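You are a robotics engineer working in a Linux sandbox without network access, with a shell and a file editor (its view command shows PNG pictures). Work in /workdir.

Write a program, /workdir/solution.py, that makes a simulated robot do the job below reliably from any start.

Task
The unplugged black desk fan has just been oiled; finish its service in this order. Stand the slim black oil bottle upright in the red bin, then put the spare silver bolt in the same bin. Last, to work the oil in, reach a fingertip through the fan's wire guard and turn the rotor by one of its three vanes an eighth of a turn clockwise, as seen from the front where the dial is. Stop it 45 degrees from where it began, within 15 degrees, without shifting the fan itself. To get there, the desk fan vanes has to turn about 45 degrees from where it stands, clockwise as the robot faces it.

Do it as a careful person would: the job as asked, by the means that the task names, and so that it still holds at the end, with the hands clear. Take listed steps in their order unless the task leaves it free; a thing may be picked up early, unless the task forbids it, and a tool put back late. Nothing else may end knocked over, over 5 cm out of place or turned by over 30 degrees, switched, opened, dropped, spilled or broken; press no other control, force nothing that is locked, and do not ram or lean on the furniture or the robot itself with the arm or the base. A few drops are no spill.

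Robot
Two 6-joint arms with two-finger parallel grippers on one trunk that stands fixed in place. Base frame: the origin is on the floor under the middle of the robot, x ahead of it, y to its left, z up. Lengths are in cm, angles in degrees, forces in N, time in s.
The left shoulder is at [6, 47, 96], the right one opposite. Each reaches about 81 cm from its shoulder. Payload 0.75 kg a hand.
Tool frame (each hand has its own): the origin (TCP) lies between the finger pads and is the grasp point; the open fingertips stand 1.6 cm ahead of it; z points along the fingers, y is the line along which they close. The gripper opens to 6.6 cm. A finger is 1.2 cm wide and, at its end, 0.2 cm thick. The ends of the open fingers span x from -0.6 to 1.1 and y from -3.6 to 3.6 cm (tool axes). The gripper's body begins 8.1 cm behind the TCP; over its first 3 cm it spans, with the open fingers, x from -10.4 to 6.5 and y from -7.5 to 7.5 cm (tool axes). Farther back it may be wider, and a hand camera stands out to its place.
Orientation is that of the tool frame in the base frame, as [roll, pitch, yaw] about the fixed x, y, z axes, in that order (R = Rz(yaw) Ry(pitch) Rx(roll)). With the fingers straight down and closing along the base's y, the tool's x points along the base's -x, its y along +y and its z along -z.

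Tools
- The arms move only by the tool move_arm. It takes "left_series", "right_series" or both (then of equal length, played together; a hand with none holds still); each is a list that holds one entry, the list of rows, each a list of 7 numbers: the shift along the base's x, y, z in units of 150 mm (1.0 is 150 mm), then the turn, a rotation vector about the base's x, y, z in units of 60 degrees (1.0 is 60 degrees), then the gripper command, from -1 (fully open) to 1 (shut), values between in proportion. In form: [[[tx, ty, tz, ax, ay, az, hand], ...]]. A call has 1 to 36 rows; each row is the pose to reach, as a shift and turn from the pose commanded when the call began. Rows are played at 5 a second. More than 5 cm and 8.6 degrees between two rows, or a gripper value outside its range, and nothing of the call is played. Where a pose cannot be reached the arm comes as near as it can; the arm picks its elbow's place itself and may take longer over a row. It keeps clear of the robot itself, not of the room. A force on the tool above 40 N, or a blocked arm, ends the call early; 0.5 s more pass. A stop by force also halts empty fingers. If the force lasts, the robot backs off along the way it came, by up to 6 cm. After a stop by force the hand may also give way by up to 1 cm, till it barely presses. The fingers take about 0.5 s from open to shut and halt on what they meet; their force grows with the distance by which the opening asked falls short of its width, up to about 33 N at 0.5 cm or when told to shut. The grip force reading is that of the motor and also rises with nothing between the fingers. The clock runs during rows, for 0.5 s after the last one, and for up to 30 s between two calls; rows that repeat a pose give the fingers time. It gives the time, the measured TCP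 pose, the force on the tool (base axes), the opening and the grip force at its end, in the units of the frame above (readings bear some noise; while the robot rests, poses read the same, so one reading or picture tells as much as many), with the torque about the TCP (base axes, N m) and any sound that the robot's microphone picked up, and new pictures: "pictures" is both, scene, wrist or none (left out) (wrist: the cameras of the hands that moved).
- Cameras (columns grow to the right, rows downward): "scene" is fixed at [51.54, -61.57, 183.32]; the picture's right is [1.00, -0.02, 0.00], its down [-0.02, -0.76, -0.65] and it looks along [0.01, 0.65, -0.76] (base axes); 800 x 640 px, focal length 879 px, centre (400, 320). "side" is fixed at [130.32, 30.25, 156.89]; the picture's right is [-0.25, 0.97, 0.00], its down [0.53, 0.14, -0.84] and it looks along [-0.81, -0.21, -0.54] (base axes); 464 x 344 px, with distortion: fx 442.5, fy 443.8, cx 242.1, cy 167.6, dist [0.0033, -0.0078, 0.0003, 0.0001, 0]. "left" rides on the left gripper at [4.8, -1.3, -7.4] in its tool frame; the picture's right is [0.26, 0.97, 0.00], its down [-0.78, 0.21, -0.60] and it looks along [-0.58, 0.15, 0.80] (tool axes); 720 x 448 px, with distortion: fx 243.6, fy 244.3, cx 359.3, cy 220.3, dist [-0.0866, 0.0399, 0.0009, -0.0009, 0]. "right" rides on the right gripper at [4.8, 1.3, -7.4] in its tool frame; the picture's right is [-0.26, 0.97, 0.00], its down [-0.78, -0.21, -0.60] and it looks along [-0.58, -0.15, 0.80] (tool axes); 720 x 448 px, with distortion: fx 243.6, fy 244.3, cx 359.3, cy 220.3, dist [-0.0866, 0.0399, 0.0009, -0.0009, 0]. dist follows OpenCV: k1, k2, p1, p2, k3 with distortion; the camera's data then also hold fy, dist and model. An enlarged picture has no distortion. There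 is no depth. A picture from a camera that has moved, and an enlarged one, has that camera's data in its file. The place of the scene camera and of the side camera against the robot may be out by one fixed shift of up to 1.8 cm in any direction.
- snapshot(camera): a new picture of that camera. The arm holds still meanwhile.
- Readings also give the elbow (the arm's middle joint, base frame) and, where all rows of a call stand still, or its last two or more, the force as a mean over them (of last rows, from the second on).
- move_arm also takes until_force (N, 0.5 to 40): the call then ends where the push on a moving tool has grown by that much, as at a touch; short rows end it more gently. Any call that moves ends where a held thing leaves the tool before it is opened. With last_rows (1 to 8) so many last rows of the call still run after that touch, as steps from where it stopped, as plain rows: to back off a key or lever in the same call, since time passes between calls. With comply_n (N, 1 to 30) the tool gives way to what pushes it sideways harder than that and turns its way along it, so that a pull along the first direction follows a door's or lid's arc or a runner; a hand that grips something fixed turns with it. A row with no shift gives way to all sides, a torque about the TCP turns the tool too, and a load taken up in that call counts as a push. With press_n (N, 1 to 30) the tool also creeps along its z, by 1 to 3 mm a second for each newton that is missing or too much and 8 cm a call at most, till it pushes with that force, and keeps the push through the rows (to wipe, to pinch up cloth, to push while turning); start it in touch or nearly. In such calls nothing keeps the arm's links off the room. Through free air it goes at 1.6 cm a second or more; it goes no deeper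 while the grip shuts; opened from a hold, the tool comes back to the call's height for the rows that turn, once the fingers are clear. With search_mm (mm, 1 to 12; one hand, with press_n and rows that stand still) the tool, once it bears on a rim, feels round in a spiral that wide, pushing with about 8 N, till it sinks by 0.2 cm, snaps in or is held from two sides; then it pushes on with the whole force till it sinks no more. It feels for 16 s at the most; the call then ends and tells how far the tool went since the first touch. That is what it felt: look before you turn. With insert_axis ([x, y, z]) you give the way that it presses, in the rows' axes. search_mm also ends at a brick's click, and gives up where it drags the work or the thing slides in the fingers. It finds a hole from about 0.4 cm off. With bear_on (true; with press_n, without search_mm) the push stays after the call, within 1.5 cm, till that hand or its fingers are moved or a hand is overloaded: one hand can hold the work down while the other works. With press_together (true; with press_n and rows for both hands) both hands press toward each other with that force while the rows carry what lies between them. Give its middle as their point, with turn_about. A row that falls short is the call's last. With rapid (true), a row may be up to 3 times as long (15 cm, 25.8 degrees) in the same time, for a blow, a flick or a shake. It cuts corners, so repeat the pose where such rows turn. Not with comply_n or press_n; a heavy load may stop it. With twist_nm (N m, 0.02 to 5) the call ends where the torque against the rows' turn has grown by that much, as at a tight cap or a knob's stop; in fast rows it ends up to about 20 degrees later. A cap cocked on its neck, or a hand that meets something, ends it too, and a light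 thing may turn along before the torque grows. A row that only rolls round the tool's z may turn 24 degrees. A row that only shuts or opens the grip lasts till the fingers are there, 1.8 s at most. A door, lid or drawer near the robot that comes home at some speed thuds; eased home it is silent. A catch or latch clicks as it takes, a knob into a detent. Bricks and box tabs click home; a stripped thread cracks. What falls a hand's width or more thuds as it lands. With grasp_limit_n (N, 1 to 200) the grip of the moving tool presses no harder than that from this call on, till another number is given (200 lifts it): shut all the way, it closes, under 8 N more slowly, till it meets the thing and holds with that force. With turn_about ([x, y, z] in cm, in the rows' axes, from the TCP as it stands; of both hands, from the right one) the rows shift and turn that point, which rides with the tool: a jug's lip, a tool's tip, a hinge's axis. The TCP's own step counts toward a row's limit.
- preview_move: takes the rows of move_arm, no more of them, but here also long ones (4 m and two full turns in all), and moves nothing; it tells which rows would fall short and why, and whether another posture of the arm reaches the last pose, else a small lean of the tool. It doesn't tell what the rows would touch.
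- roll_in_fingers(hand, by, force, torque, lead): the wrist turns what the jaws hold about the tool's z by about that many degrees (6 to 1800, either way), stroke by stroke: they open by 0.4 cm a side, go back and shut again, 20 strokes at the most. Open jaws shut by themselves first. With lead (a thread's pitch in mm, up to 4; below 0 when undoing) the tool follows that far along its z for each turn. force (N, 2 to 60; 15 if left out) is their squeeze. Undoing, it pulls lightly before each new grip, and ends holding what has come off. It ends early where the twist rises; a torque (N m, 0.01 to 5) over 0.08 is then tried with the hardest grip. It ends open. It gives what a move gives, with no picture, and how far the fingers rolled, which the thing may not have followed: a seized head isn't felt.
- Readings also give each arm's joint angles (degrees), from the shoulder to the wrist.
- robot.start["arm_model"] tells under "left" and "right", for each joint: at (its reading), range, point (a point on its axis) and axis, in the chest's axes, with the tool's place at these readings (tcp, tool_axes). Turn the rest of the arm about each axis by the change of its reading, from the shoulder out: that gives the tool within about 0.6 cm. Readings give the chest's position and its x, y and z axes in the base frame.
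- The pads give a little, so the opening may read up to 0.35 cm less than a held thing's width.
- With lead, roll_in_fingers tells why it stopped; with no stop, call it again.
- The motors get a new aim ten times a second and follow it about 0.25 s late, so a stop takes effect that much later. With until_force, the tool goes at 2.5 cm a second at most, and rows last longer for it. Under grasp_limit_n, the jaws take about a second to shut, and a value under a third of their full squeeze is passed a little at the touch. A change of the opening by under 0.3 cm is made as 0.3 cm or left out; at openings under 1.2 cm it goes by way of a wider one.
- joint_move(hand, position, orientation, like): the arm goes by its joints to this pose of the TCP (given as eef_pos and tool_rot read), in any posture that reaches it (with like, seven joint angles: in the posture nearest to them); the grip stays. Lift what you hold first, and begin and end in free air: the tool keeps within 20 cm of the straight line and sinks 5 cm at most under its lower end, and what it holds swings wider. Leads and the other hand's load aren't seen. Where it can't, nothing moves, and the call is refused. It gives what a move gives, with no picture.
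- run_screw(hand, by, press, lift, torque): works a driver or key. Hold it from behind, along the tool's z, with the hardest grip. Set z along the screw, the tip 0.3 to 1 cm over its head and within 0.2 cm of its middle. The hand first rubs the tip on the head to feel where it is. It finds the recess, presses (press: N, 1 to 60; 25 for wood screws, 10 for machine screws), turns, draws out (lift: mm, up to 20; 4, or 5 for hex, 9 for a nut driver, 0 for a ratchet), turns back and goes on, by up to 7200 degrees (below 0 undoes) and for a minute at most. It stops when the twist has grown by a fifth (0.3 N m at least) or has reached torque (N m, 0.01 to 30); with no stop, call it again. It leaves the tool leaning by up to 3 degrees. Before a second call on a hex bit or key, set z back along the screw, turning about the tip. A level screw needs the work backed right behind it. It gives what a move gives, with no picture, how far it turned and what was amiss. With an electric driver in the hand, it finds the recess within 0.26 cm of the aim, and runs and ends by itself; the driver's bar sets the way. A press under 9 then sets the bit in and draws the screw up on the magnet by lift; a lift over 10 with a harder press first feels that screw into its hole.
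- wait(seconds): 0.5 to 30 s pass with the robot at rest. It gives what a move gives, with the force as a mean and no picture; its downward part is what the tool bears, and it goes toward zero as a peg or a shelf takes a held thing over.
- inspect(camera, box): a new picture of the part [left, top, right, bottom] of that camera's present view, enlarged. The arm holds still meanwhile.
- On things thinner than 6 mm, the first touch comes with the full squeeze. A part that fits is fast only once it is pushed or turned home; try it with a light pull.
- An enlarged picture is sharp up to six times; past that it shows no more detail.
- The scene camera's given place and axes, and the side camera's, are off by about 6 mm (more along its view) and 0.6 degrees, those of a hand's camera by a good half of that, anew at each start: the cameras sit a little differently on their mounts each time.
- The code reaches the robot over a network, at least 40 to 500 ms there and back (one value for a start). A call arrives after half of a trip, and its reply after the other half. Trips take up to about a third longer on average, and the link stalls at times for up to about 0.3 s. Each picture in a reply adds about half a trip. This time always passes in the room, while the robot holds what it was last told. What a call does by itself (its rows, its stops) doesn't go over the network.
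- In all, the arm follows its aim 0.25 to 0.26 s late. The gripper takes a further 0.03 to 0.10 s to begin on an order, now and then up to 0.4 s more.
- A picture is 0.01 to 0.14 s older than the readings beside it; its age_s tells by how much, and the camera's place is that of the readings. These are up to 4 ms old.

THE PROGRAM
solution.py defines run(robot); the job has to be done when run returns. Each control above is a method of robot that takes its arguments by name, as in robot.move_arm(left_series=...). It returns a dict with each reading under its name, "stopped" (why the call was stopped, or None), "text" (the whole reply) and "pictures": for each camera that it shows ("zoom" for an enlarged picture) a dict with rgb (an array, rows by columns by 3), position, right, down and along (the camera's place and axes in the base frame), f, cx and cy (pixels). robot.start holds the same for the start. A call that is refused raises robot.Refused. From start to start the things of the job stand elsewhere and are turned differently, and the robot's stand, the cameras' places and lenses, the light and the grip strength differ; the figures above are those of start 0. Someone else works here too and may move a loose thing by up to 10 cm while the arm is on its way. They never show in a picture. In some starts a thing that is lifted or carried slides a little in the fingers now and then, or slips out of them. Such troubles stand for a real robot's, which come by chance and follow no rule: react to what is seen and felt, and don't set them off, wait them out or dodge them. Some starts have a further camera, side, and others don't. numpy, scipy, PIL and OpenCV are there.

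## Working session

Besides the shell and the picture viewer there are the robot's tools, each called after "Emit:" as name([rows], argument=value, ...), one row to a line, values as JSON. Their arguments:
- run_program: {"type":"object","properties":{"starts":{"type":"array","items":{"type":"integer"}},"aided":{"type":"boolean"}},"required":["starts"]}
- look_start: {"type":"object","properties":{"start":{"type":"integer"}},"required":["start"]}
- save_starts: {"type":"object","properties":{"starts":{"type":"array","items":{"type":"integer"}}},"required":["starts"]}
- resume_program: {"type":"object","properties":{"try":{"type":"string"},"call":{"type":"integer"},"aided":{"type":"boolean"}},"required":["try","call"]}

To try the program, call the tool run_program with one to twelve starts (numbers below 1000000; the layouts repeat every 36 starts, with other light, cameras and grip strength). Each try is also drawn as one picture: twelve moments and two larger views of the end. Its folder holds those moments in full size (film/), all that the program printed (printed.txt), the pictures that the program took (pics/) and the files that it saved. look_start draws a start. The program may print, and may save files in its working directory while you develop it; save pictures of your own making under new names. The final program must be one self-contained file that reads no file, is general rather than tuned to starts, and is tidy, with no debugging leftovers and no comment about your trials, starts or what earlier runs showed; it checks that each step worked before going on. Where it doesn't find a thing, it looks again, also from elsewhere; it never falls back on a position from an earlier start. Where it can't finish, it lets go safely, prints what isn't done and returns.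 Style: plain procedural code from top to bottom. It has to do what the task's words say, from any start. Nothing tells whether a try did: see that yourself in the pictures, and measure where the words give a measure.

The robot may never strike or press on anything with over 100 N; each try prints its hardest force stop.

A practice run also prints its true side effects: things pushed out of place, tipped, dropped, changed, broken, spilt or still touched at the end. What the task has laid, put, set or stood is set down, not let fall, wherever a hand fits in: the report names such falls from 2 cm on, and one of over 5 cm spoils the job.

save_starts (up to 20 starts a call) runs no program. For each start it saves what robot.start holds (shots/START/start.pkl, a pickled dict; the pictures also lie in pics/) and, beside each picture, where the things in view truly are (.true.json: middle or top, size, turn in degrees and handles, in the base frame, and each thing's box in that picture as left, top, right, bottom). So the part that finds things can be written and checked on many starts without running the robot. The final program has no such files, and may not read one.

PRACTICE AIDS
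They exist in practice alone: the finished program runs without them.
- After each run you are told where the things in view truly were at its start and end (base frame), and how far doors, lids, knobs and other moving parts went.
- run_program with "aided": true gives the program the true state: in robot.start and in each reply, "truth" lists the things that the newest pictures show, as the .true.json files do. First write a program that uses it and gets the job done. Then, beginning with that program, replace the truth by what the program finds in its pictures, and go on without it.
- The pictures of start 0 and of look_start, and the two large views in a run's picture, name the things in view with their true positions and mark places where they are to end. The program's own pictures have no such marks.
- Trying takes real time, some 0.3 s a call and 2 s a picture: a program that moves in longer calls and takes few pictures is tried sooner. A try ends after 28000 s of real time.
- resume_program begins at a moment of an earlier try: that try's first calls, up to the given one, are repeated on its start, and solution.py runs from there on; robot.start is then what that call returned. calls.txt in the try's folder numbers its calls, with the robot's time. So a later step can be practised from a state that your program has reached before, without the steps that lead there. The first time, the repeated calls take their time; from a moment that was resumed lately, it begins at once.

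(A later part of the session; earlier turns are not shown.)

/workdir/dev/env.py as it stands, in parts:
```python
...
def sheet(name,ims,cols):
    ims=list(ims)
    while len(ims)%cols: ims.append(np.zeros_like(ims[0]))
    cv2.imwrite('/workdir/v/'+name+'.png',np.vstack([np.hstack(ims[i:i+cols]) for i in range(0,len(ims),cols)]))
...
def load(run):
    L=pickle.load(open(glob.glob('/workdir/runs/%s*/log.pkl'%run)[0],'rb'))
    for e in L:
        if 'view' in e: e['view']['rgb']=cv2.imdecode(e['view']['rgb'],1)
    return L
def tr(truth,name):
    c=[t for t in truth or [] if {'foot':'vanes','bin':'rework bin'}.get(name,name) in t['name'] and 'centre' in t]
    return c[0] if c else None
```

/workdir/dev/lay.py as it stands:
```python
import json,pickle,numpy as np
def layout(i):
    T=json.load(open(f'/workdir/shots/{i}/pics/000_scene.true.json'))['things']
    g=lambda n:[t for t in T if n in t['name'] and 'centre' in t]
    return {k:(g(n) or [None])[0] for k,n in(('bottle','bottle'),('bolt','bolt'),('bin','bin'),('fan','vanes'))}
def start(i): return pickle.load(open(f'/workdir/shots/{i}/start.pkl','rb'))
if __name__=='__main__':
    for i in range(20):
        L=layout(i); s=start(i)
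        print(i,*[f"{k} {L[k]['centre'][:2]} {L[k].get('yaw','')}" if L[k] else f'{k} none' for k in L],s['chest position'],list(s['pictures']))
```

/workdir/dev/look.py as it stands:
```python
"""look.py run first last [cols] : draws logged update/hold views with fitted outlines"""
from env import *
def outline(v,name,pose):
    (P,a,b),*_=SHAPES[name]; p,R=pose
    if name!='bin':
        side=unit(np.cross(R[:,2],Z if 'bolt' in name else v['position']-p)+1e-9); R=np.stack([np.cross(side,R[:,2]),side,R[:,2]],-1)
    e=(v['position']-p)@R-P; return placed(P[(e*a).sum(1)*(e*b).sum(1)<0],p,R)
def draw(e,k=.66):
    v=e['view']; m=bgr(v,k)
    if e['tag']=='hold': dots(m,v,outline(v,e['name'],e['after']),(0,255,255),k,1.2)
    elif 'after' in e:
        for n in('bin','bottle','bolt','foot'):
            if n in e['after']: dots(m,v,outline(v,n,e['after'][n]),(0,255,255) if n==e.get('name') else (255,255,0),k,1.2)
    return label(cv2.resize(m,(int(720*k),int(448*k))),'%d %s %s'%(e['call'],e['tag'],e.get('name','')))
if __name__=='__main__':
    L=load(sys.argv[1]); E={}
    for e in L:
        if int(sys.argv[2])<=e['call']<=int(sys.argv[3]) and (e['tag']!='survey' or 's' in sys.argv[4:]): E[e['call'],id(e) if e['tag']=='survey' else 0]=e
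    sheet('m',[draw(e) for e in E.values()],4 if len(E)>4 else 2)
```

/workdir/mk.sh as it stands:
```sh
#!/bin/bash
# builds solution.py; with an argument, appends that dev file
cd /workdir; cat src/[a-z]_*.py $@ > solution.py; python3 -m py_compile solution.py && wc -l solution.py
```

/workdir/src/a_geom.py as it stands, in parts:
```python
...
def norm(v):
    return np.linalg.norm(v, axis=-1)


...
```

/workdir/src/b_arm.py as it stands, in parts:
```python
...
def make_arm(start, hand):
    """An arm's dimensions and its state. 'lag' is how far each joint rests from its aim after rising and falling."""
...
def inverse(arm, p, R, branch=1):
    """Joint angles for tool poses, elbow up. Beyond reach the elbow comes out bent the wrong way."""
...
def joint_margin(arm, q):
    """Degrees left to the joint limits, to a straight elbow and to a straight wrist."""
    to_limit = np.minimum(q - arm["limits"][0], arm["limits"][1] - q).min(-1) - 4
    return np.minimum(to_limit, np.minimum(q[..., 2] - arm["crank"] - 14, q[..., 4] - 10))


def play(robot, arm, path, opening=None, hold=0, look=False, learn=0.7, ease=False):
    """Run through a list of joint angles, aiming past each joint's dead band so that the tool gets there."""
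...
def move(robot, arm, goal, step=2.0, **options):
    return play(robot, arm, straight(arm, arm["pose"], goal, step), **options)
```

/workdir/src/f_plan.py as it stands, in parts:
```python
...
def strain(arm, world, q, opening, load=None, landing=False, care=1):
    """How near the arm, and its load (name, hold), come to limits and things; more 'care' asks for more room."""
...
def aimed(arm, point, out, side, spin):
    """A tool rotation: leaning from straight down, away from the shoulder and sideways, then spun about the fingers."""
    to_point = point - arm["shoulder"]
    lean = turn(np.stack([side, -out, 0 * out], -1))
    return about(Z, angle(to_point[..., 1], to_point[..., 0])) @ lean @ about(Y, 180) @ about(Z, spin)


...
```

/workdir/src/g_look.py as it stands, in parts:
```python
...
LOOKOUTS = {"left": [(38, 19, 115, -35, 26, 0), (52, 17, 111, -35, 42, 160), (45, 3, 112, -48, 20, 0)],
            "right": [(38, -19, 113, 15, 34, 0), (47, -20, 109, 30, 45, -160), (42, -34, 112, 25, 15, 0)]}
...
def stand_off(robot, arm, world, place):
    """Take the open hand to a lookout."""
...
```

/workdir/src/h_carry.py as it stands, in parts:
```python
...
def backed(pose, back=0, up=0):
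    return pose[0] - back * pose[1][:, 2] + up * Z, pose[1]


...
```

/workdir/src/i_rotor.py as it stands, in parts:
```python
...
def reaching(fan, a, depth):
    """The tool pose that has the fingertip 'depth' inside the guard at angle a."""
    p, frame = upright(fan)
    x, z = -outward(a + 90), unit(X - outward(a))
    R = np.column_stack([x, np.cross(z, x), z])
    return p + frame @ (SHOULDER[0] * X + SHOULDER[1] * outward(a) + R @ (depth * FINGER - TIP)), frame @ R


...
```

```bash
cd /workdir && cut -c1-175 runs/019_start0/trace.txt | grep -v 'find foot'; echo; cut -c1-175 runs/019_start5/trace.txt | grep -v 'find foot' | tail -22
```

```text
[6 12s]  find bin [64.9 23.  85. ] d[-1.1  2.4  0. ] yaw -61  0.42 0.58 0.44 0.45
[6 12s]  find bottle [60.8  8.4 91.5] d[-1.1  3.   0. ] yaw 0  0.26 0.26 0.43 0.34
[6 12s]  find bolt [54.1 -6.8 85.8] d[-1.4  1.9 -0.1] yaw 113  0.60 0.08 0.31 0.43
[6 12s]  plan bottle left direct 0.32 [  2.1  43.4  -7.1 -28.5   2.1   4.3   0.   53.9  34.9  19.7]
[7 35s]  update bottle True [62.   5.6 90.3] d[ 0.1  0.2 -1.2] moved [ 1.2 -2.8 -1.2] bot 0.35 foo 0.19 bin 0.54
[7 35s]  plan bottle left direct 0.51 [  2.3  51.5 -19.6 -33.    1.9   4.1   0.   45.5  35.4  24. ]
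[8 42s]  update bottle True [61.1  4.3 90.4] d[-0.8 -1.1 -1.1] moved [-0.9 -1.3  0.1] bot 0.23 foo 0.19 bin 0.21
[9 44s]  update bottle True [61.4  4.3 90.6] d[-0.5 -1.1 -0.9] moved [ 0.2 -0.1  0.2] bot 0.25 foo 0.15 bin 0.09
[10 47s]  update bottle True [61.2  4.6 90.5] d[-0.7 -0.8 -1. ] moved [-0.2  0.3 -0.1] bot 0.29 foo 0.13 bin -0.12
[13 52s]  hold [ 2.2 -0.   1.7] ax -142  w 3.33 [61.5  4.5 92.6] d[-0.6 -0.9 -1.2] tilt 2
[13 52s] PICK bottle (array([ 2.2, -0. ,  1.7]), 'ax -142') w 3.33
[14 58s]  update bin True [66.4 20.9 85.1] d[0.4 0.3 0.1] moved [0.  1.1 0.5] bin 0.42 foo 0.13
[14 58s]  hold [ 2.  -0.   1.7] ax -139  w 3.33 [58.4 10.6 99.4] d[-0.1 -0.6 -0.7] tilt 27
[14 58s]  plan bottle left direct 0.19 [  2.   64.6  43.6 -76.    2.    4.2   0.   58.8  -1.5   1. ]
[15 66s]  hold [ 2.  -0.   1.7] ax -142  w 3.33 [71.  21.  99.9] d[-0.  -0.5 -0.5] tilt 8
[24 76s]  touch 1.47 [71.  20.8 96. ] [6.4, -1.3, 6.5]
[28 83s] PUT bottle [71.1 20.8 93.4]
[34 90s]  find bin [64.9 22.9 85. ] d[-1.1  2.3  0. ] yaw -61  0.41 0.57 0.45 0.42
[34 90s]  find bottle [70.  25.6 91.5] d[-0.7  4.  -0.3] yaw 0  0.15 0.09 0.07 0.16
[34 90s]  find bolt [54.1 -6.8 85.8] d[-1.4  1.9 -0.1] yaw 113  0.61 0.06 0.33 0.40
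[34 90s]  plan bolt left direct 1.30 [  0.6  43.1 -11.7 -23.6   1.1  -0.6   0.   26.4   0.4  36.9]
[35 115s]  update bolt True [54.5 -7.9 85.6] d[-1.   0.8 -0.3] moved [ 0.3 -1.1 -0.3] bol 0.28 foo 0.26 bin -0.34 bot -0.40
[35 115s]  plan bolt left direct 1.51 [  0.6  45.4 -12.2   9.6   1.3  -0.6   0.   28.4  -0.2  37.1]
[36 122s]  update bolt True [ 55.5 -10.5  84.4] d[ 0.  -1.8 -1.5] moved [ 1.1 -2.6 -1.2] bol 0.28 foo 0.27 bin -0.40 bot -0.40
[37 125s]  update bolt True [ 56.2 -12.   84.3] d[ 0.7 -3.3 -1.6] moved [ 0.6 -1.5 -0.1] bol 0.22 foo 0.15 bin -0.40 bot -0.40
[38 128s]  update bolt True [ 56.7 -12.4  84.4] d[ 1.2 -3.7 -1.5] moved [ 0.5 -0.3  0. ] bol 0.24 foo 0.16 bin -0.40 bot -0.40
[42 133s]  touch 1.15 [52.7 -7.  86.4] [10.8, -12.8, 13.9]
[45 137s]  hold [-0.1  0.   1.3] ax -54 same w 1.8 [53.6 -7.1 85.9] d[-1.6  1.1 -0.4] tilt 3
[45 137s] PICK bolt (array([-0.1,  0. ,  1.3]), 'ax -54') w 1.8
[46 144s]  update bin True [66.5 20.3 85. ] d[ 0.5 -0.3  0. ] moved [-1.   3.   1.5] bol -0.08 bin 0.22 foo -0.14 bot 0.14
[46 144s]  hold [-0.1  0.   1.3] ax -54 same w 1.8 [63.3 19.8 94.8] d[-1.   1.4  0.6] tilt 30
[46 144s]  plan bolt left direct 0.63 [ -1.3  64.1   1.9 -44.2   1.2  -0.6   0.   29.9   0.9  33.4]
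[47 151s]  hold [-0.1  0.   1.3] ax -54 same w 1.8 [66.7 19.4 94.5] d[-1.3  1.1  0.5] tilt 26
[52 156s]  touch 4.26 [66.1 19.4 92.6] [28.8, -11.8, 3.7]
[54 164s]  update bin True [66.1 20.8 85. ] d[ 0.1  0.2 -0. ] moved [-0.4  0.5 -0. ] bin 0.29 foo -0.21 bot 0.15
[54 164s]  hold [-1.3 -0.   1.3] ax -49  w 1.77 [61.6 20.7 97.7] d[-0.5  0.5  0.2] tilt 25
[54 164s]  plan bolt left direct 0.77 [  -1.3  -20.    14.2   56.1   -0.7    0.1    0.    28.5    7.8 -135.4]
[56 175s]  hold [-1.5 -0.   1.8] ax -53  w 1.77 [66.2 21.5 95.7] d[-0.1 -0.6  0.4] tilt 43
[57 177s] STOP stopped in row 1 (left hand): the force on the tool passed its limit at 40 N (the readings are from after the stop); the commanded pose is now the measured one 
[57 177s]  touch 7.18 [65.5 20.2 97.2] [-28.1, 14.5, -7.8]
[58 178s]  hold [-1.4 -0.   1.7] ax -52  w 1.77 [65.9 21.1 95.6] d[-0.1 -0.7  0.5] tilt 44
[58 178s]  plan bolt left relay 0.35 [ -0.2  42.2  -0.6 -94.4  54.4  12.2   0.   32.1  23.6 -36.3]
[59 186s]  hold [-1.4  0.   2.2] ax -52  w 1.77 [54.6 12.1 88.5] d[-0.2 -0.7  0. ] tilt 16
[67 194s]  touch 0.16 [52.2 12.1 87.3] [-2.7, 1.8, 11.3]
[71 201s] PUT bolt [54.8 12.1 86.5]
[77 208s]  find bin [64.9 22.9 85. ] d[-1.1  2.3  0. ] yaw -61  0.41 0.57 0.44 0.43
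[77 208s]  find bottle [70.  25.8 91.5] d[-0.7  4.2 -0.3] yaw 0  0.15 0.09 0.09 0.16
[77 208s]  find bolt [54.2 15.4 85.8] d[-1.2  2.3 -0.1] yaw 177  0.46 0.20 0.41 0.32
[77 208s]  plan bolt left direct 0.69 [  -0.1   16.8   10.5   72.     1.3   -1.7    0.    25.1  -13.1 -145.4]
[78 234s]  update bolt True [56.2 13.6 85. ] d[ 0.8  0.5 -0.9] moved [ 2.1 -1.8 -0.9] bol 0.48 foo -0.07 bin 0.04 bot -0.40
[78 234s]  plan bolt left direct 0.89 [  -0.3   16.9   11.    94.8    1.3   -2.1    0.    28.4  -17.9 -146.1]
[79 240s]  update bolt True [55.8 13.3 84.8] d[ 0.4  0.2 -1.1] moved [-0.4 -0.3 -0.2] bol 0.43 foo -0.03 bin 0.14 bot -0.40
[80 243s]  update bolt True [55.6 13.1 85.1] d[ 0.2 -0.  -0.8] moved [-0.2 -0.2  0.3] bol 0.36 foo -0.25 bin 0.06 bot -0.40
[81 245s]  update bolt True [55.6 12.9 85.4] d[ 0.2 -0.2 -0.5] moved [-0.1 -0.1  0.3] bol 0.35 foo -0.40 bin 0.03 bot -0.40
[85 250s]  touch 0.71 [55.4 12.9 86.8] [4.2, -3.5, 10.4]
[88 254s]  hold [-0.4  0.   1.1] ax -159  w 0.82 [55.5 13.  88.1] d[ 0.2 -0.3 -0.3] tilt 1
[88 254s] PICK bolt (array([-0.4,  0. ,  1.1]), 'ax -159') w 0.82
[90 266s]  update bin True [65.9 20.6 84.3] d[-0.1 -0.  -0.7] moved [-0.4  0.2 -0.3] bol 0.12 bin 0.35 foo -0.40 bot 0.08
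[90 266s]  hold [-0.4  0.   1.1] ax -159 same w 0.82 [60.8 26.4 96.9] d[-0.1 -0.4 -0.8] tilt 19
[90 266s]  plan bolt left direct 0.41 [  -1.     1.1   32.     4.7    1.    -1.3    0.    30.7   -9.4 -142.6]
[91 275s]  hold [-0.4  0.   1.1] ax -159 same w 0.82 [65.  19.1 93.5] d[-0.1 -0.5 -0.8] tilt 18
[104 288s]  touch 0.44 [65.2 18.9 87.2] [7.1, -2.5, 9.6]
[108 295s] PUT bolt [65.5 18.9 86.1]
[114 302s]  find bin [64.9 22.9 85. ] d[-1.1  2.3  0. ] yaw -61  0.41 0.57 0.47 0.43
[114 302s]  find bottle [70.  25.9 91.5] d[-0.7  4.3 -0.3] yaw -0  0.16 0.07 0.07 0.16
[114 302s]  find bolt [65.  21.6 85.8] d[-1.2  2.4 -0.4] yaw 121  0.42 0.22 0.44 0.11
[115 302s] FACE [ 69.9 -13.9 112.3] [ 3.1 -2.8  2.6] vane -1.0 true -0.0

[6 12s]  find bin [56.9  3.4 85. ] d[-1.  -2.2  0. ] yaw 70  0.74 0.58 0.65 0.60
[6 12s]  find bottle [ 55.4 -11.2  91.5] d[-1.2 -2.3  0. ] yaw -1  0.40 0.24 -0.05 0.35
[6 12s]  find bolt [ 49.  -26.4  85.8] d[-1.4 -2.  -0.1] yaw -24  0.29 0.27 0.03 0.24
[6 12s]  plan bottle left direct 1.21 [  2.4  67.   14.8  26.6  -1.7   3.9   0.   64.2  40.  -29.8]
[6 12s]  plan bottle right direct 0.29 [  1.9  42.3 -30.8  46.9  -2.3  -4.5   0.   64.8  -5.8  -5.3]
[7 33s]  update bottle True [ 57.9 -10.1  91. ] d[ 1.3 -1.2 -0.5] moved [ 2.5  1.1 -0.5] bot 0.40 foo 0.15 bin 0.52
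[7 33s]  plan bottle right direct 0.49 [  2.1  49.9 -32.8  46.2  -2.4  -4.7   0.   61.8  -7.8   7.6]
[8 40s]  update bottle True [57.8 -9.6 91.6] d[ 1.2 -0.7  0.1] moved [-0.2  0.4  0.6] bot 0.37 foo 0.17 bin 0.32
[9 42s]  update bottle True [57.7 -9.5 91.6] d[ 1.1 -0.6  0.1] moved [-0.   0.1 -0.1] bot 0.35 foo 0.21 bin 0.28
[10 43s]  update bottle True [57.4 -9.4 91.5] d[ 0.8 -0.5 -0. ] moved [-0.3  0.1 -0.1] bot 0.33 foo 0.21 bin 0.23
[13 49s]  hold [ 2.  -0.   1.5] ax -150  w 3.22 [57.8 -9.3 93.7] d[ 1.1 -0.4 -0.2] tilt 1
[13 49s] PICK bottle (array([ 2. , -0. ,  1.5]), 'ax -150') w 3.22
[14 55s]  update bin True [58.3  5.4 84.6] d[ 0.4 -0.2 -0.4] moved [-1.   0.5 -0.7] bin 0.42 foo -0.07
[14 55s]  hold [ 2.2 -0.   1.3] ax -150  w 3.22 [57.8 -9.4 99.7] d[ 0.4 -0.2 -0.7] tilt 24
[14 55s]  plan bottle right direct 0.28 [ 2.  41.5  7.3 61.6 -2.6 -4.9  0.  54.1  8.9  6.7]
[15 62s]  hold [ 2.2 -0.   1.2] ax -147  w 3.22 [62.   1.3 99. ] d[ 0.3  0.  -0.8] tilt 1
[29 75s]  touch -0.31 [62.6  1.5 93.5] [5.3, 3.3, 8.1]
[33 82s] PUT bottle [62.4  1.4 91. ]
[39 89s]  find bin [56.9  3.3 85. ] d[-1.  -2.3  0. ] yaw 70  0.66 0.59 0.59 0.55
[39 89s]  find bottle [61.  -1.1 91.5] d[-1.  -2.2 -0.3] yaw -0  0.21 0.04 0.23 0.09
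[39 89s]  find bolt [60.2 -3.3 85.8] d[ 9.8 21.1 -0.1] yaw 99  0.16 -0.03 0.02 0.05
[41 109s] FACE [ 70.4 -26.1 110.3] [ 1.3  0.3 -1.4] vane 1.0 true -0.0
```

```bash
cd /workdir && cut -c1-175 runs/019_start3/trace.txt | grep -v 'find foot' | head -48
```

```text
[6 12s]  find bin [57.4 11.8 85. ] d[ 0.5 -0.8  0. ] yaw 114  0.55 0.62 0.59 0.53
[6 12s]  find bottle [ 51.6 -13.7  91.5] d[ 0.4 -0.7  0. ] yaw -1  0.04 0.32 0.16 0.33
[6 12s]  find bolt [ 51.2 -22.1  85.8] d[ 0.7 -0.9 -0.1] yaw -108  0.32 -0.05 0.19 0.29
[6 12s]  plan bottle left direct 0.88 [  2.2  65.4 -15.5  81.9  -1.4  -4.6   0.   79.4 -37.1  44.9]
[6 12s]  plan bottle right direct 0.62 [  2.1  42.  -35.6 -17.2  -2.4   4.6   0.   44.1  12.3   4.2]
[7 35s]  update bottle True [ 56.2 -11.2  94.5] d[5.  1.8 3. ] moved [4.7 2.4 3. ] bot 0.36 foo -0.01 bin 0.28
[7 35s]  plan bottle right direct 0.91 [  2.1  54.  -38.8 -25.6  -2.5   4.9   0.   51.1  11.2  27.3]
[8 42s]  update bottle True [ 53.2 -10.1  94.1] d[2.  2.9 2.6] moved [-3.   1.2 -0.4] bot 0.31 foo -0.02 bin -0.08
[9 44s]  update bottle True [52.4 -9.8 93.9] d[1.2 3.2 2.4] moved [-0.8  0.3 -0.2] bot 0.35 foo -0.12 bin 0.07
[10 46s]  update bottle True [52.2 -9.7 93.6] d[1.  3.3 2.1] moved [-0.2  0.1 -0.3] bot 0.31 foo -0.13 bin 0.07
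[13 52s]  hold [ 3. -0.  1.] ax -152  w 2.99 [51.9 -9.6 95.8] d[0.8 2.9 1.3] tilt 1
[13 52s] PICK bottle (array([ 3., -0.,  1.]), 'ax -152') w 2.99
[14 58s]  update bin True [58.  12.8 83.6] d[ 1.1  0.2 -1.4] moved [ 2.9 -3.2 -3. ] bin 0.23 foo -0.40
[14 58s]  hold [ 3. -0.  1.] ax -149  w 2.99 [52.6  1.  99.7] d[-0.1  1.8 -0.7] tilt 21
[14 58s]  plan bottle right direct 0.84 [ 1.6 48.9 -8.5 70.9 -3.   5.5  0.  57.8  0.6 -0.2]
[15 66s]  hold [ 3.1 -0.   1. ] ax -147  w 2.99 [54.6  8.2 98.1] d[-0.9  1.5 -4.9] tilt 3
[17 68s]  touch 9.75 [ 55.1   8.9 103.7] [-6.5, -7.1, -0.9]
[19 76s]  update bin True [58.1 12.6 83.1] d[ 1.2 -0.  -1.9] moved [ 0.2 -0.2 -0.5] bin 0.35 foo -0.08
[19 76s]  hold [ 2.6 -0.   1. ] ax -149  w 2.99 [53.8 -1.6 98.7] d[ 0.5  1.5 -0.3] tilt 21
[19 76s]  plan bottle right direct 0.69 [ 2.1 56.6 -8.8 12.6 -2.2  4.8  0.  68.8 25.6 25.6]
[20 83s]  hold [ 2.8 -0.   1. ] ax -151  w 2.99 [54.   9.2 97.8] d[-0.3  2.3 -1.3] tilt 1
[22 85s]  touch 7.08 [ 54.3  10.  100. ] [16.8, 23.4, 2.5]
[23 86s]  hold [ 2.9 -0.   1.1] ax -148  w 2.99 [54.2  9.3 97.6] d[-0.5  2.3 -1.5] tilt 2
[23 86s]  plan bottle right relay 0.13 [  1.2   2.5  -0.7 125.4  58.4 -17.8   0.   45.8 -24.7  43.9]
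[24 94s]  hold [ 2.9 -0.   1.1] ax -149  w 2.99 [ 58.9 -17.8  93.6] d[1.2 2.3 1. ] tilt 9
[26 97s]  touch 3.13 [ 59.2 -17.9  95.9] [0.9, 1.0, 10.0]
[30 104s] PUT bottle [ 58.7 -17.7  92.8]
[36 111s]  find bin [57.4 11.9 85. ] d[ 0.5 -0.7  0. ] yaw 114  0.55 0.63 0.59 0.51
[36 111s]  find bottle [ 57.4 -20.4  91.5] d[ 0.5 -0.9  0. ] yaw 0  0.10 0.30 -0.10 0.19
[36 111s]  find bolt [ 51.2 -22.   85.8] d[ 0.7 -0.8 -0.1] yaw -108  0.32 0.08 0.22 0.25
[36 111s]  plan bottle right direct 0.64 [  1.9  41.8 -35.9  83.2  -2.4   4.6   0.   76.2  -1.   -1.4]
[37 139s]  update bottle True [ 61.7 -18.2  94.5] d[4.8 1.3 3. ] moved [4.3 2.1 3. ] bot 0.18 foo 0.07 bin -0.01
[37 139s]  plan bottle right direct 1.20 [  1.8  54.3 -47.4  81.3  -3.1   5.4   0.   72.2   3.1  37.4]
[38 146s]  update bottle True [ 58.7 -16.1  94.7] d[1.8 3.4 3.2] moved [-3.   2.1  0.2] bot 0.17 foo 0.01 bin -0.40
[39 148s]  update bottle True [ 58.9 -16.   94.7] d[2.  3.5 3.2] moved [ 0.1  0.1 -0. ] bot 0.18 foo -0.01 bin -0.40
[40 150s]  update bottle True [ 58.5 -16.2  94.3] d[1.6 3.3 2.8] moved [-0.4 -0.2 -0.4] bot 0.20 foo -0.01 bin -0.40
[43 156s]  hold [1.7 0.  0.7] ax -160 same w 2.91 [ 58.5 -16.1  97.1] d[1.5 3.2 2.7] tilt 1
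[43 156s] PICK bottle (array([1.7, 0. , 0.7]), 'ax -160') w 2.91
[44 162s]  update bin True [59.4 12.6 84.9] d[ 2.5  0.  -0.1] moved [ 1.  -3.5 -2.9] bin 0.24 foo -0.12
[44 162s]  hold [ 2.6 -0.   0.4] ax -159  w 2.91 [52.   0.4 99.4] d[ 0.2  2.  -0. ] tilt 13
[45 170s]  update bin True [59.6 12.6 83.4] d[ 2.7 -0.  -1.6] moved [ 0.2 -0.  -1.5] bin 0.35 foo -0.03
[45 170s]  hold [ 2.7 -0.   0.4] ax -155  w 2.91 [53.4 -1.5 98.6] d[ 0.5  1.2 -0.4] tilt 25
[45 170s]  plan bottle right direct 0.89 [  1.3  74.1  15.5 -99.1  -2.9   5.3   0.   22.    9.8  14. ]
[46 177s]  hold [ 3.4 -0.   0.7] ax -153  w 2.91 [56.7  8.1 98.2] d[-0.6  2.3 -3.2] tilt 4
[51 183s]  touch 5.91 [56.9  9.1 99.8] [8.7, 12.2, 4.4]
[52 184s]  hold [ 3.4 -0.   0.7] ax -152  w 2.91 [55.5  7.1 96.5] d[-0.3  2.3 -1. ] tilt 5
[52 184s]  plan bottle right relay 0.14 [   1.9   74.     5.3 -124.2   57.7  -16.4    0.    52.3  -37.5   38.3]
[53 192s]  hold [ 3.4 -0.   0.7] ax -152 same w 2.91 [ 57.8 -16.5  93.6] d[0.8 2.6 0.5] tilt 8
```

```bash
cd /workdir/dev && sed -i "s#'/workdir/runs/%s\*/log.pkl'%run#'/workdir/runs/%s/log.pkl'%(run.replace(':','_start') if ':' in run else run+'*')#" env.py && python3 look.py 019:3 7 23 && grep -n "" ../runs/019_start3/calls.txt | sed -n 13,18p
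```

```text
13:13 52.1 s move_arm
14:14 58.4 s move_arm
15:15 65.7 s move_arm
16:16 67.1 s move_arm
17:17 68.1 s move_arm
18:18 69.5 s move_arm
```

View /workdir/v/m.png

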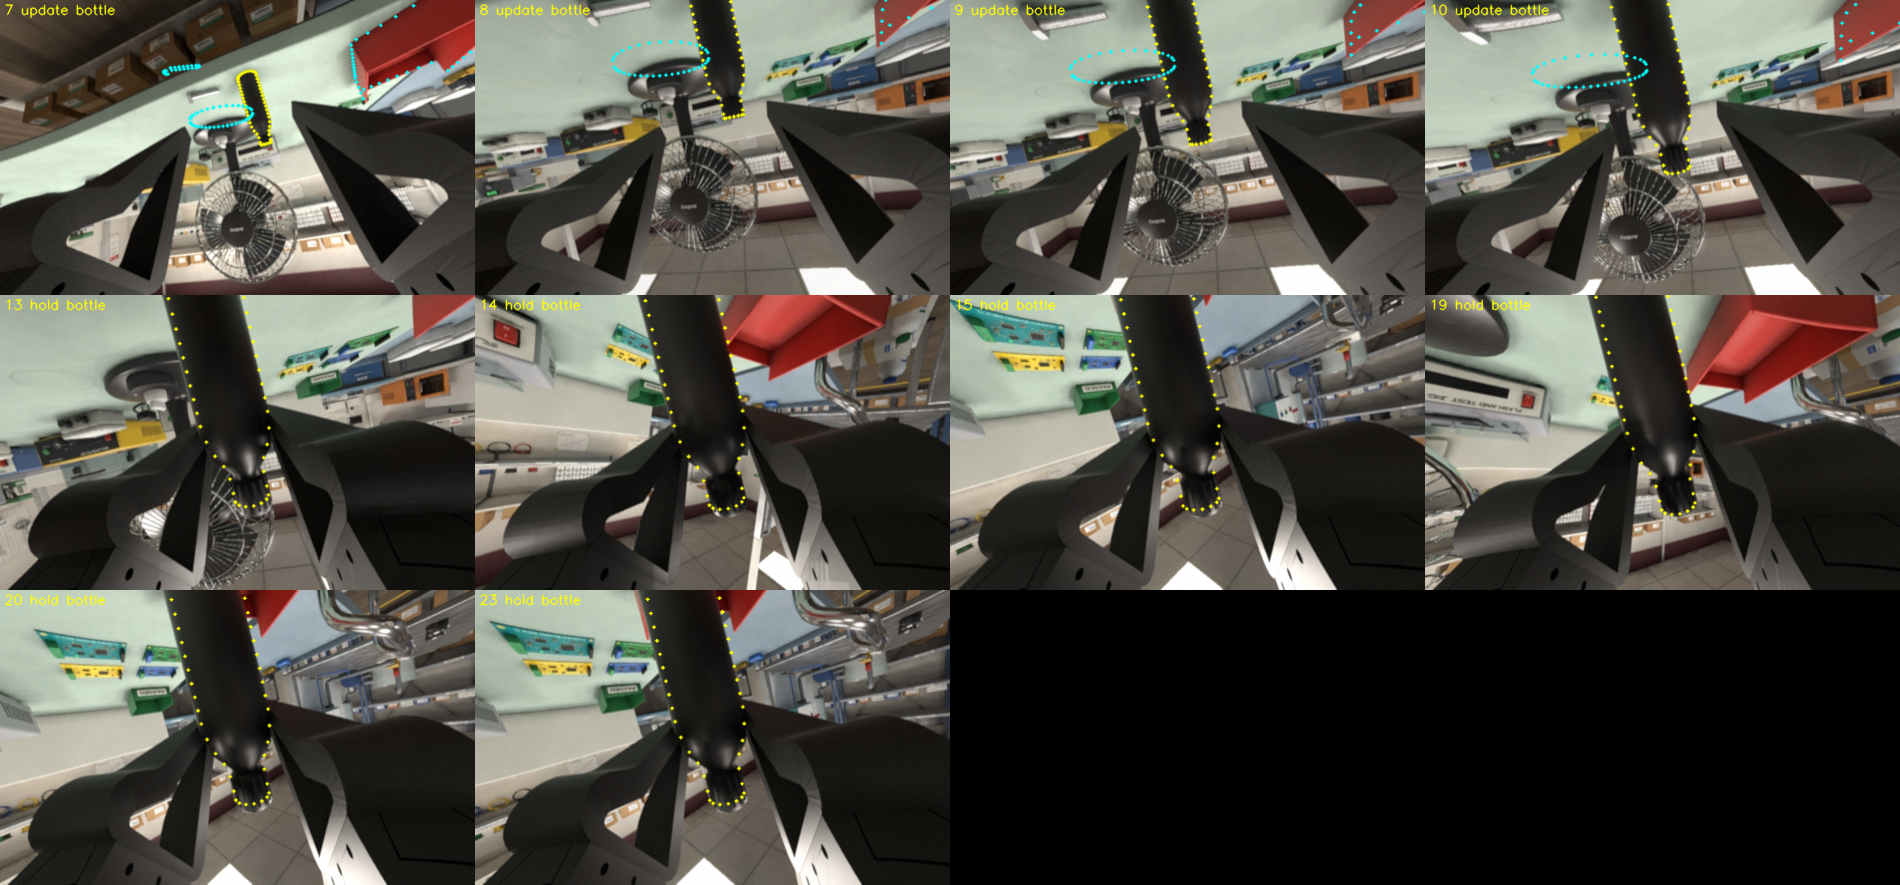

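```bash
cd /workdir/dev && cat > t8.py <<'EOF'
from env import *
for run,hand in(('019:3','right'),('019:0','left')):
    arm=make_arm(lay.start(0),hand)
    for e in load(run):
        if e['tag']=='hold' and e['call']<60:
            q=inverse(arm,*e['pose']); t=tr(e['truth'],e['name']); print(run,e['call'],q.round(1).tolist(),'bend %.0f'%(q[2]-arm['crank']),'age',e['view'].get('age_s'),t and e['after'][0]-t['centre'])
print(arm['upper'],arm['fore'],arm['tool'],arm['crank'],arm['limits'])
EOF
python3 t8.py
```

```text
019:3 13 [52.7, 27.1, 88.5, -81.2, 44.2, 97.0] bend 77 age 0.1 [0.76 2.94 1.31]
019:3 14 [51.5, 36.6, 58.0, -26.2, 36.3, -1.1] bend 47 age 0.1 [-0.05  1.76 -0.7 ]
019:3 15 [49.7, 59.3, 18.4, -4.6, 47.2, -0.5] bend 7 age 0.085 [-0.87  1.5  -4.89]
019:3 19 [49.6, 42.1, 46.0, -23.1, 53.0, 4.0] bend 35 age 0.114 [ 0.54  1.52 -0.28]
019:3 20 [51.4, 54.1, 31.0, -9.4, 37.6, 1.1] bend 20 age 0.102 [-0.35  2.26 -1.3 ]
019:3 23 [51.0, 53.8, 32.3, -7.9, 35.3, -0.2] bend 21 age 0.097 [-0.5   2.31 -1.48]
019:3 24 [41.1, 31.5, 81.1, -68.2, 45.2, 92.2] bend 70 age 0.091 [1.18 2.33 1.01]
019:3 43 [45.6, 32.5, 82.8, -85.9, 52.3, 106.0] bend 72 age 0.11 [1.53 3.19 2.72]
019:3 44 [52.7, 36.1, 61.4, -39.4, 36.6, 30.7] bend 50 age 0.087 [ 0.16  2.01 -0.01]
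019:3 45 [50.1, 47.4, 35.8, -24.6, 61.8, 18.1] bend 25 age 0.086 [ 0.49  1.17 -0.36]
019:3 46 [49.2, 58.3, 23.7, -10.6, 36.7, 6.9] bend 13 age 0.111 [-0.65  2.28 -3.19]
019:3 52 [49.4, 54.7, 31.4, -11.0, 37.1, 8.2] bend 20 age 0.094 [-0.28  2.29 -0.96]
019:3 53 [42.9, 31.4, 82.5, -74.0, 45.3, 96.9] bend 71 age 0.114 [0.84 2.63 0.52]
019:0 13 [-31.4, 45.1, 56.4, -40.9, 34.0, 53.7] bend 45 age 0.025 [-0.61 -0.87 -1.2 ]
019:0 14 [-32.9, 31.5, 61.9, -5.0, 44.9, -18.1] bend 51 age 0.039 [-0.1  -0.56 -0.75]
019:0 15 [-22.3, 44.7, 40.3, 1.9, 46.8, 0.5] bend 29 age 0.053 [-0.   -0.54 -0.54]
019:0 45 [-45.6, 56.1, 46.9, -18.3, 34.6, 25.7] bend 36 age 0.049 [-1.6   1.05 -0.36]
019:0 46 [-25.4, 45.8, 40.4, 0.0, 72.3, 41.6] bend 29 age 0.026 [-0.98  1.39  0.63]
019:0 47 [-25.2, 48.5, 38.3, 2.7, 64.5, 31.0] bend 27 age 0.03 [-1.31  1.15  0.51]
019:0 54 [-23.9, 32.8, 60.6, -2.0, 60.2, 42.7] bend 49 age 0.024 [-0.47  0.47  0.18]
019:0 56 [-27.3, 49.1, 33.3, 11.0, 70.4, -141.3] bend 22 age 0.048 [-0.14 -0.63  0.39]
019:0 58 [-27.3, 47.9, 36.0, 10.1, 68.7, -140.9] bend 25 age 0.025 [-0.14 -0.7   0.54]
019:0 59 [-46.8, 33.1, 83.5, 45.1, 42.9, -75.8] bend 72 age 0.026 [-0.2  -0.71  0.05]
30.580989192634043 30.006914203229897 19.980733219779495 11.224664338797544 [[-175. -104.    2. -175. -105. -175.]
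 [ 175.   70.  178.  175.  126.  175.]]
```

```bash
cd /workdir/dev && python3 - <<'EOF'
from look import *
L=load('019:0'); E={}
for e in L:
    if e['call'] in(35,36,38,45,47,79,81,88,90,91,46,54): E[e['call']]=e
sheet('m',[draw(e) for e in E.values()],4)
arm=make_arm(lay.start(0),'right')
for y in(-15,-20,-25):
  fan=(np.array([69.3,y,111.5]),np.eye(3))
  for a,d in((12,-14),(12,2.5),(-20,2.5),(-50,2.5),(-50,-4),(-50,-12)):
    q=inverse(arm,*reaching(fan,a,d)); print(y,a,d,q.round(0),'margin %.0f'%joint_margin(arm,q),'%.2f'%strain(arm,{'table':85},q,6.6))
EOF
```

```text
-15 12 -14 [  -6.    1.  101.   89.   50. -108.] margin 40 0.01
-15 12 2.5 [  5.  30.  63.  80.  39. -92.] margin 29 0.04
-15 -20 2.5 [   6.   39.   78.  134.   55. -124.] margin 27 0.05
-15 -50 2.5 [  15.   55.   73.  165.   72. -125.] margin 6 0.66
-15 -50 -4 [  15.   50.   91.  165.   85. -128.] margin 6 7.82
-15 -50 -12 [  13.   47.  108.  164.  100. -132.] margin 7 11.63
-20 12 -14 [ -14.    3.  100.   88.   57. -108.] margin 47 0.01
-20 12 2.5 [ -1.  29.  64.  81.  45. -94.] margin 35 0.02
-20 -20 2.5 [   0.   38.   79.  129.   59. -121.] margin 28 0.04
-20 -50 2.5 [  10.   53.   77.  160.   76. -122.] margin 11 0.47
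-20 -50 -4 [   8.   49.   94.  160.   88. -125.] margin 11 7.61
-20 -50 -12 [   6.   47.  111.  157.  102. -130.] margin 14 11.40
-25 12 -14 [ -21.    5.   96.   86.   64. -107.] margin 54 0.00
-25 12 2.5 [ -6.  30.  62.  81.  51. -95.] margin 36 0.02
-25 -20 2.5 [  -5.   38.   79.  125.   62. -117.] margin 28 0.05
-25 -50 2.5 [   4.   52.   79.  156.   78. -118.] margin 14 0.37
-25 -50 -4 [   2.   48.   95.  155.   90. -122.] margin 16 7.48
-25 -50 -12 [  -2.   47.  111.  151.  104. -127.] margin 18 11.32
```

View /workdir/v/m.png

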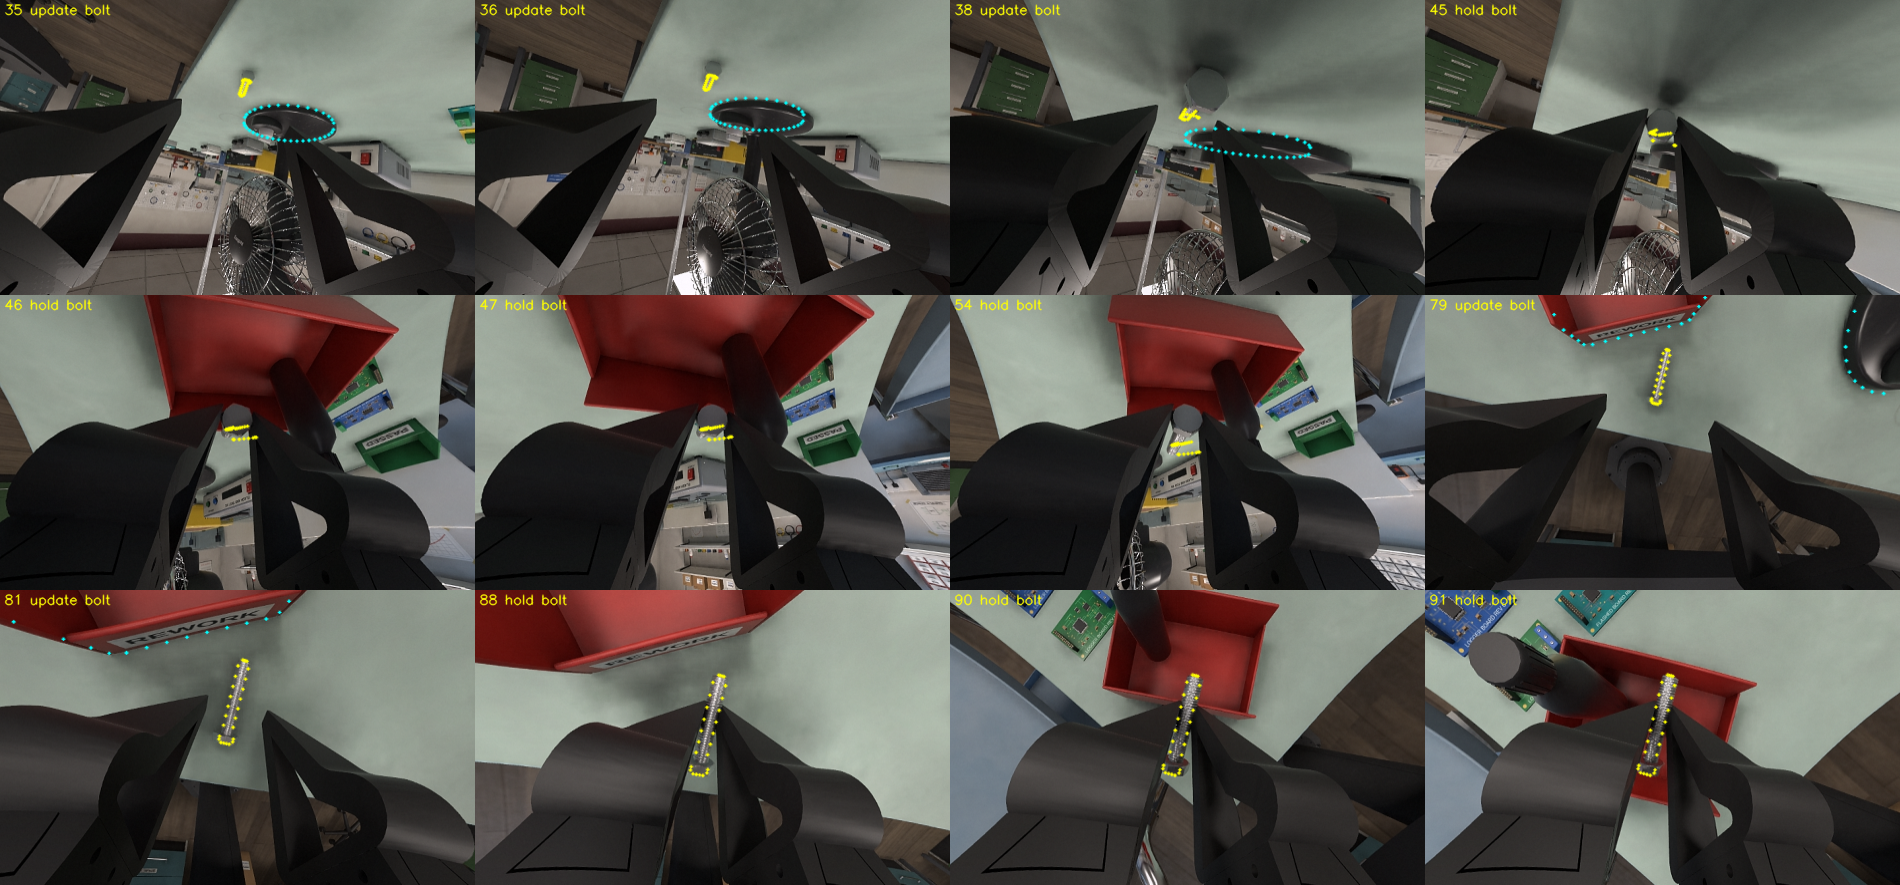

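```bash
cd /workdir && cat > dev/x16.py <<'EOF'


np.set_printoptions(precision=1, suppress=True, linewidth=220)
def run(robot):
    arms = {hand: make_arm(robot.start, hand) for hand in ("left", "right")}; out=[]
    world={'table':85,'foot':(np.array([72.9,-15,85]),np.eye(3)),'bottle':(np.array([61.9,5.4,91.5]),np.eye(3))}
    for h,spots in(('right',[(54,-30,0,0),(57,-19,15,150),(53,-2,35,0),(53,2,42,0)]),('left',[(52,24,5,0),(52,10,20,-150),(52,0,25,0),(52,-4,38,0)])):
        arm=arms[h]; stand_off(robot,arm,world,LOOKOUTS[h][0])
        for x,y,t,s in spots:
            p=np.array([x,y,86.5]); pose=p,aimed(arm,p,np.array(t*1.),np.array(0.),np.array(s*1.))
            play(robot,arm,np.linspace(arm['q'],inverse(arm,*backed(pose,up=8)),20)[1:],opening=3)
            lags=[]; F=[]; hs=np.r_[8:2.3:-.8,2:-2.5:-.4]
            for hh in hs:
                ok=play(robot,arm,[inverse(arm,*backed(pose,up=hh))],learn=0)
                lags.append(arm['pose'][0][2]-p[2]-hh); F.append(arm['reply'][h+'_wrist_force'])
                if not ok or lags[-1]>1.9: break
            F=np.array(F); out.append('%s bend %.0f lag %s\n   Fz %s maxF %.0f drift %s'%(h[0],arm['q'][2]-arm['crank'],' '.join('%.0f'%(10*v) for v in lags),' '.join('%.0f'%v for v in F[:,2]),norm(F).max(),(arm['pose'][0]-p)[:2]))
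            move(robot,arm,backed(pose,up=9),learn=0)
        stand_off(robot,arm,world,LOOKOUTS[h][0])
    open('trace.txt','w').write('\n'.join(out)+'\n')
EOF
./mk.sh dev/x16.py
```

```text
1125 solution.py
```

Emit:
run_program(starts=[0,36,72], aided=true)

```text
start 0: the program ran to its end; ended at 238 s after 176 calls; force stops 1, the hardest at 40 N; side effects: none; picture: runs/020_start0/film.png
truly, at the start (base frame, cm): sealed contact oil bottle middle [61.9, 5.4, 91.5], turned 70.0 degrees; rework bin top [66.0, 20.6, 85.3], turned -60.0 degrees; bolt middle [55.5, -8.7, 85.9], turned -67.0 degrees; rework bin middle [66.0, 20.6, 88.0], turned -60.0 degrees; desk fan vanes middle [69.3, -15.0, 111.5], turned to -0.0 degrees (shut 0.0, open 180.0)
truly, at the end (base frame, cm): sealed contact oil bottle middle [61.9, 5.4, 91.5], turned 70.0 degrees; rework bin top [66.0, 20.6, 85.3], turned -60.0 degrees; bolt middle [55.5, -8.7, 85.9], turned -67.0 degrees; rework bin middle [66.0, 20.6, 88.0], turned -60.0 degrees; desk fan vanes middle [69.3, -15.0, 111.5], turned to -0.0 degrees (shut 0.0, open 180.0); desk fan speed dial middle [66.5, -15.0, 89.7], turned to 0.0 degrees (shut 0.0, open 120.0); desk fan middle [73.5, -15.0, 104.9], turned -90.0 degrees
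truly, parts that move: desk fan vanes turns from 0 (shut) to 180 (open) degrees: -0 at the start, -0 to -0 on the way, -0 at the end; desk fan speed dial turns from 0 (shut) to 120 (open) degrees: 0 at the start, 0 to 0 on the way, 0 at the end; programming jig test key slides from 0 (shut) to 3 (open) mm: -0 at the start, -0 to -0 on the way, -0 at the end; insulation tester power switch turns from -7 (shut) to 7 (open) degrees: -7 at the start, -7 to -7 on the way, -7 at the end; programming jig flash key slides from 0 (shut) to 3 (open) mm: -0 at the start, -0 to -0 on the way, -0 at the end; insulation tester voltage dial turns from -70 (shut) to 70 (open) degrees: -70 at the start, -70 to -70 on the way, -70 at the end; programming jig clamp turns from 0 (shut) to 80 (open) degrees: -0 at the start, -0 to -0 on the way, -0 at the end

start 36: the program ran to its end; ended at 240 s after 178 calls; force stops 1, the hardest at 40 N; side effects: none; picture: runs/020_start36/film.png
truly, at the start (base frame, cm): sealed contact oil bottle middle [61.9, 5.4, 91.5], turned 70.0 degrees; rework bin top [66.0, 20.6, 85.3], turned -60.0 degrees; bolt middle [55.5, -8.7, 85.9], turned -67.0 degrees; rework bin middle [66.0, 20.6, 88.0], turned -60.0 degrees; desk fan vanes middle [69.3, -15.0, 111.5], turned to -0.0 degrees (shut 0.0, open 180.0)
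truly, at the end (base frame, cm): sealed contact oil bottle middle [61.9, 5.4, 91.5], turned 70.0 degrees; rework bin top [66.0, 20.6, 85.3], turned -60.0 degrees; bolt middle [55.5, -8.7, 85.9], turned -67.0 degrees; rework bin middle [66.0, 20.6, 88.0], turned -60.0 degrees; desk fan vanes middle [69.3, -15.0, 111.5], turned to -0.0 degrees (shut 0.0, open 180.0); desk fan speed dial middle [66.5, -15.0, 89.7], turned to 0.0 degrees (shut 0.0, open 120.0); desk fan middle [73.5, -15.0, 104.9], turned -90.0 degrees
truly, parts that move: desk fan vanes turns from 0 (shut) to 180 (open) degrees: -0 at the start, -0 to -0 on the way, -0 at the end; desk fan speed dial turns from 0 (shut) to 120 (open) degrees: 0 at the start, 0 to 0 on the way, 0 at the end; programming jig test key slides from 0 (shut) to 3 (open) mm: -0 at the start, -0 to -0 on the way, -0 at the end; insulation tester power switch turns from -7 (shut) to 7 (open) degrees: -7 at the start, -7 to -7 on the way, -7 at the end; programming jig flash key slides from 0 (shut) to 3 (open) mm: -0 at the start, -0 to -0 on the way, -0 at the end; programming jig power switch turns from -7 (shut) to 7 (open) degrees: -7 at the start, -7 to -7 on the way, -7 at the end; insulation tester voltage dial turns from -70 (shut) to 70 (open) degrees: -70 at the start, -70 to -70 on the way, -70 at the end; programming jig clamp turns from 0 (shut) to 80 (open) degrees: -0 at the start, -0 to -0 on the way, -0 at the end

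start 72: the program ran to its end; ended at 259 s after 176 calls; force stops 2, the hardest at 40 N; side effects: none; picture: runs/020_start72/film.png
truly, at the start (base frame, cm): sealed contact oil bottle middle [61.9, 5.4, 91.5], turned 70.0 degrees; rework bin top [66.0, 20.6, 85.3], turned -60.0 degrees; bolt middle [55.5, -8.7, 85.9], turned -67.0 degrees; rework bin middle [66.0, 20.6, 88.0], turned -60.0 degrees; desk fan vanes middle [69.3, -15.0, 111.5], turned to -0.0 degrees (shut 0.0, open 180.0)
truly, at the end (base frame, cm): sealed contact oil bottle middle [61.9, 5.4, 91.5], turned 70.0 degrees; rework bin top [58.9, 23.5, 85.3], turned -61.0 degrees; bolt middle [55.5, -8.7, 85.9], turned -67.0 degrees; rework bin middle [58.9, 23.5, 88.0], turned -61.0 degrees; desk fan vanes middle [69.3, -15.0, 111.5], turned to -0.0 degrees (shut 0.0, open 180.0); desk fan speed dial middle [66.5, -15.0, 89.7], turned to 0.0 degrees (shut 0.0, open 120.0); desk fan middle [73.5, -15.0, 104.9], turned -90.0 degrees
truly, parts that move: desk fan vanes turns from 0 (shut) to 180 (open) degrees: -0 at the start, -0 to -0 on the way, -0 at the end; desk fan speed dial turns from 0 (shut) to 120 (open) degrees: 0 at the start, 0 to 0 on the way, 0 at the end; programming jig test key slides from 0 (shut) to 3 (open) mm: -0 at the start, -0 to -0 on the way, -0 at the end; insulation tester power switch turns from -7 (shut) to 7 (open) degrees: -7 at the start, -7 to -7 on the way, -7 at the end; programming jig flash key slides from 0 (shut) to 3 (open) mm: -0 at the start, -0 to -0 on the way, -0 at the end; programming jig power switch turns from -7 (shut) to 7 (open) degrees: -7 at the start, -7 to -7 on the way, -7 at the end; insulation tester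 voltage dial turns from -70 (shut) to 70 (open) degrees: -70 at the start, -70 to -70 on the way, -70 at the end; programming jig clamp turns from 0 (shut) to 80 (open) degrees: -0 at the start, -0 to -0 on the way, -0 at the end
```

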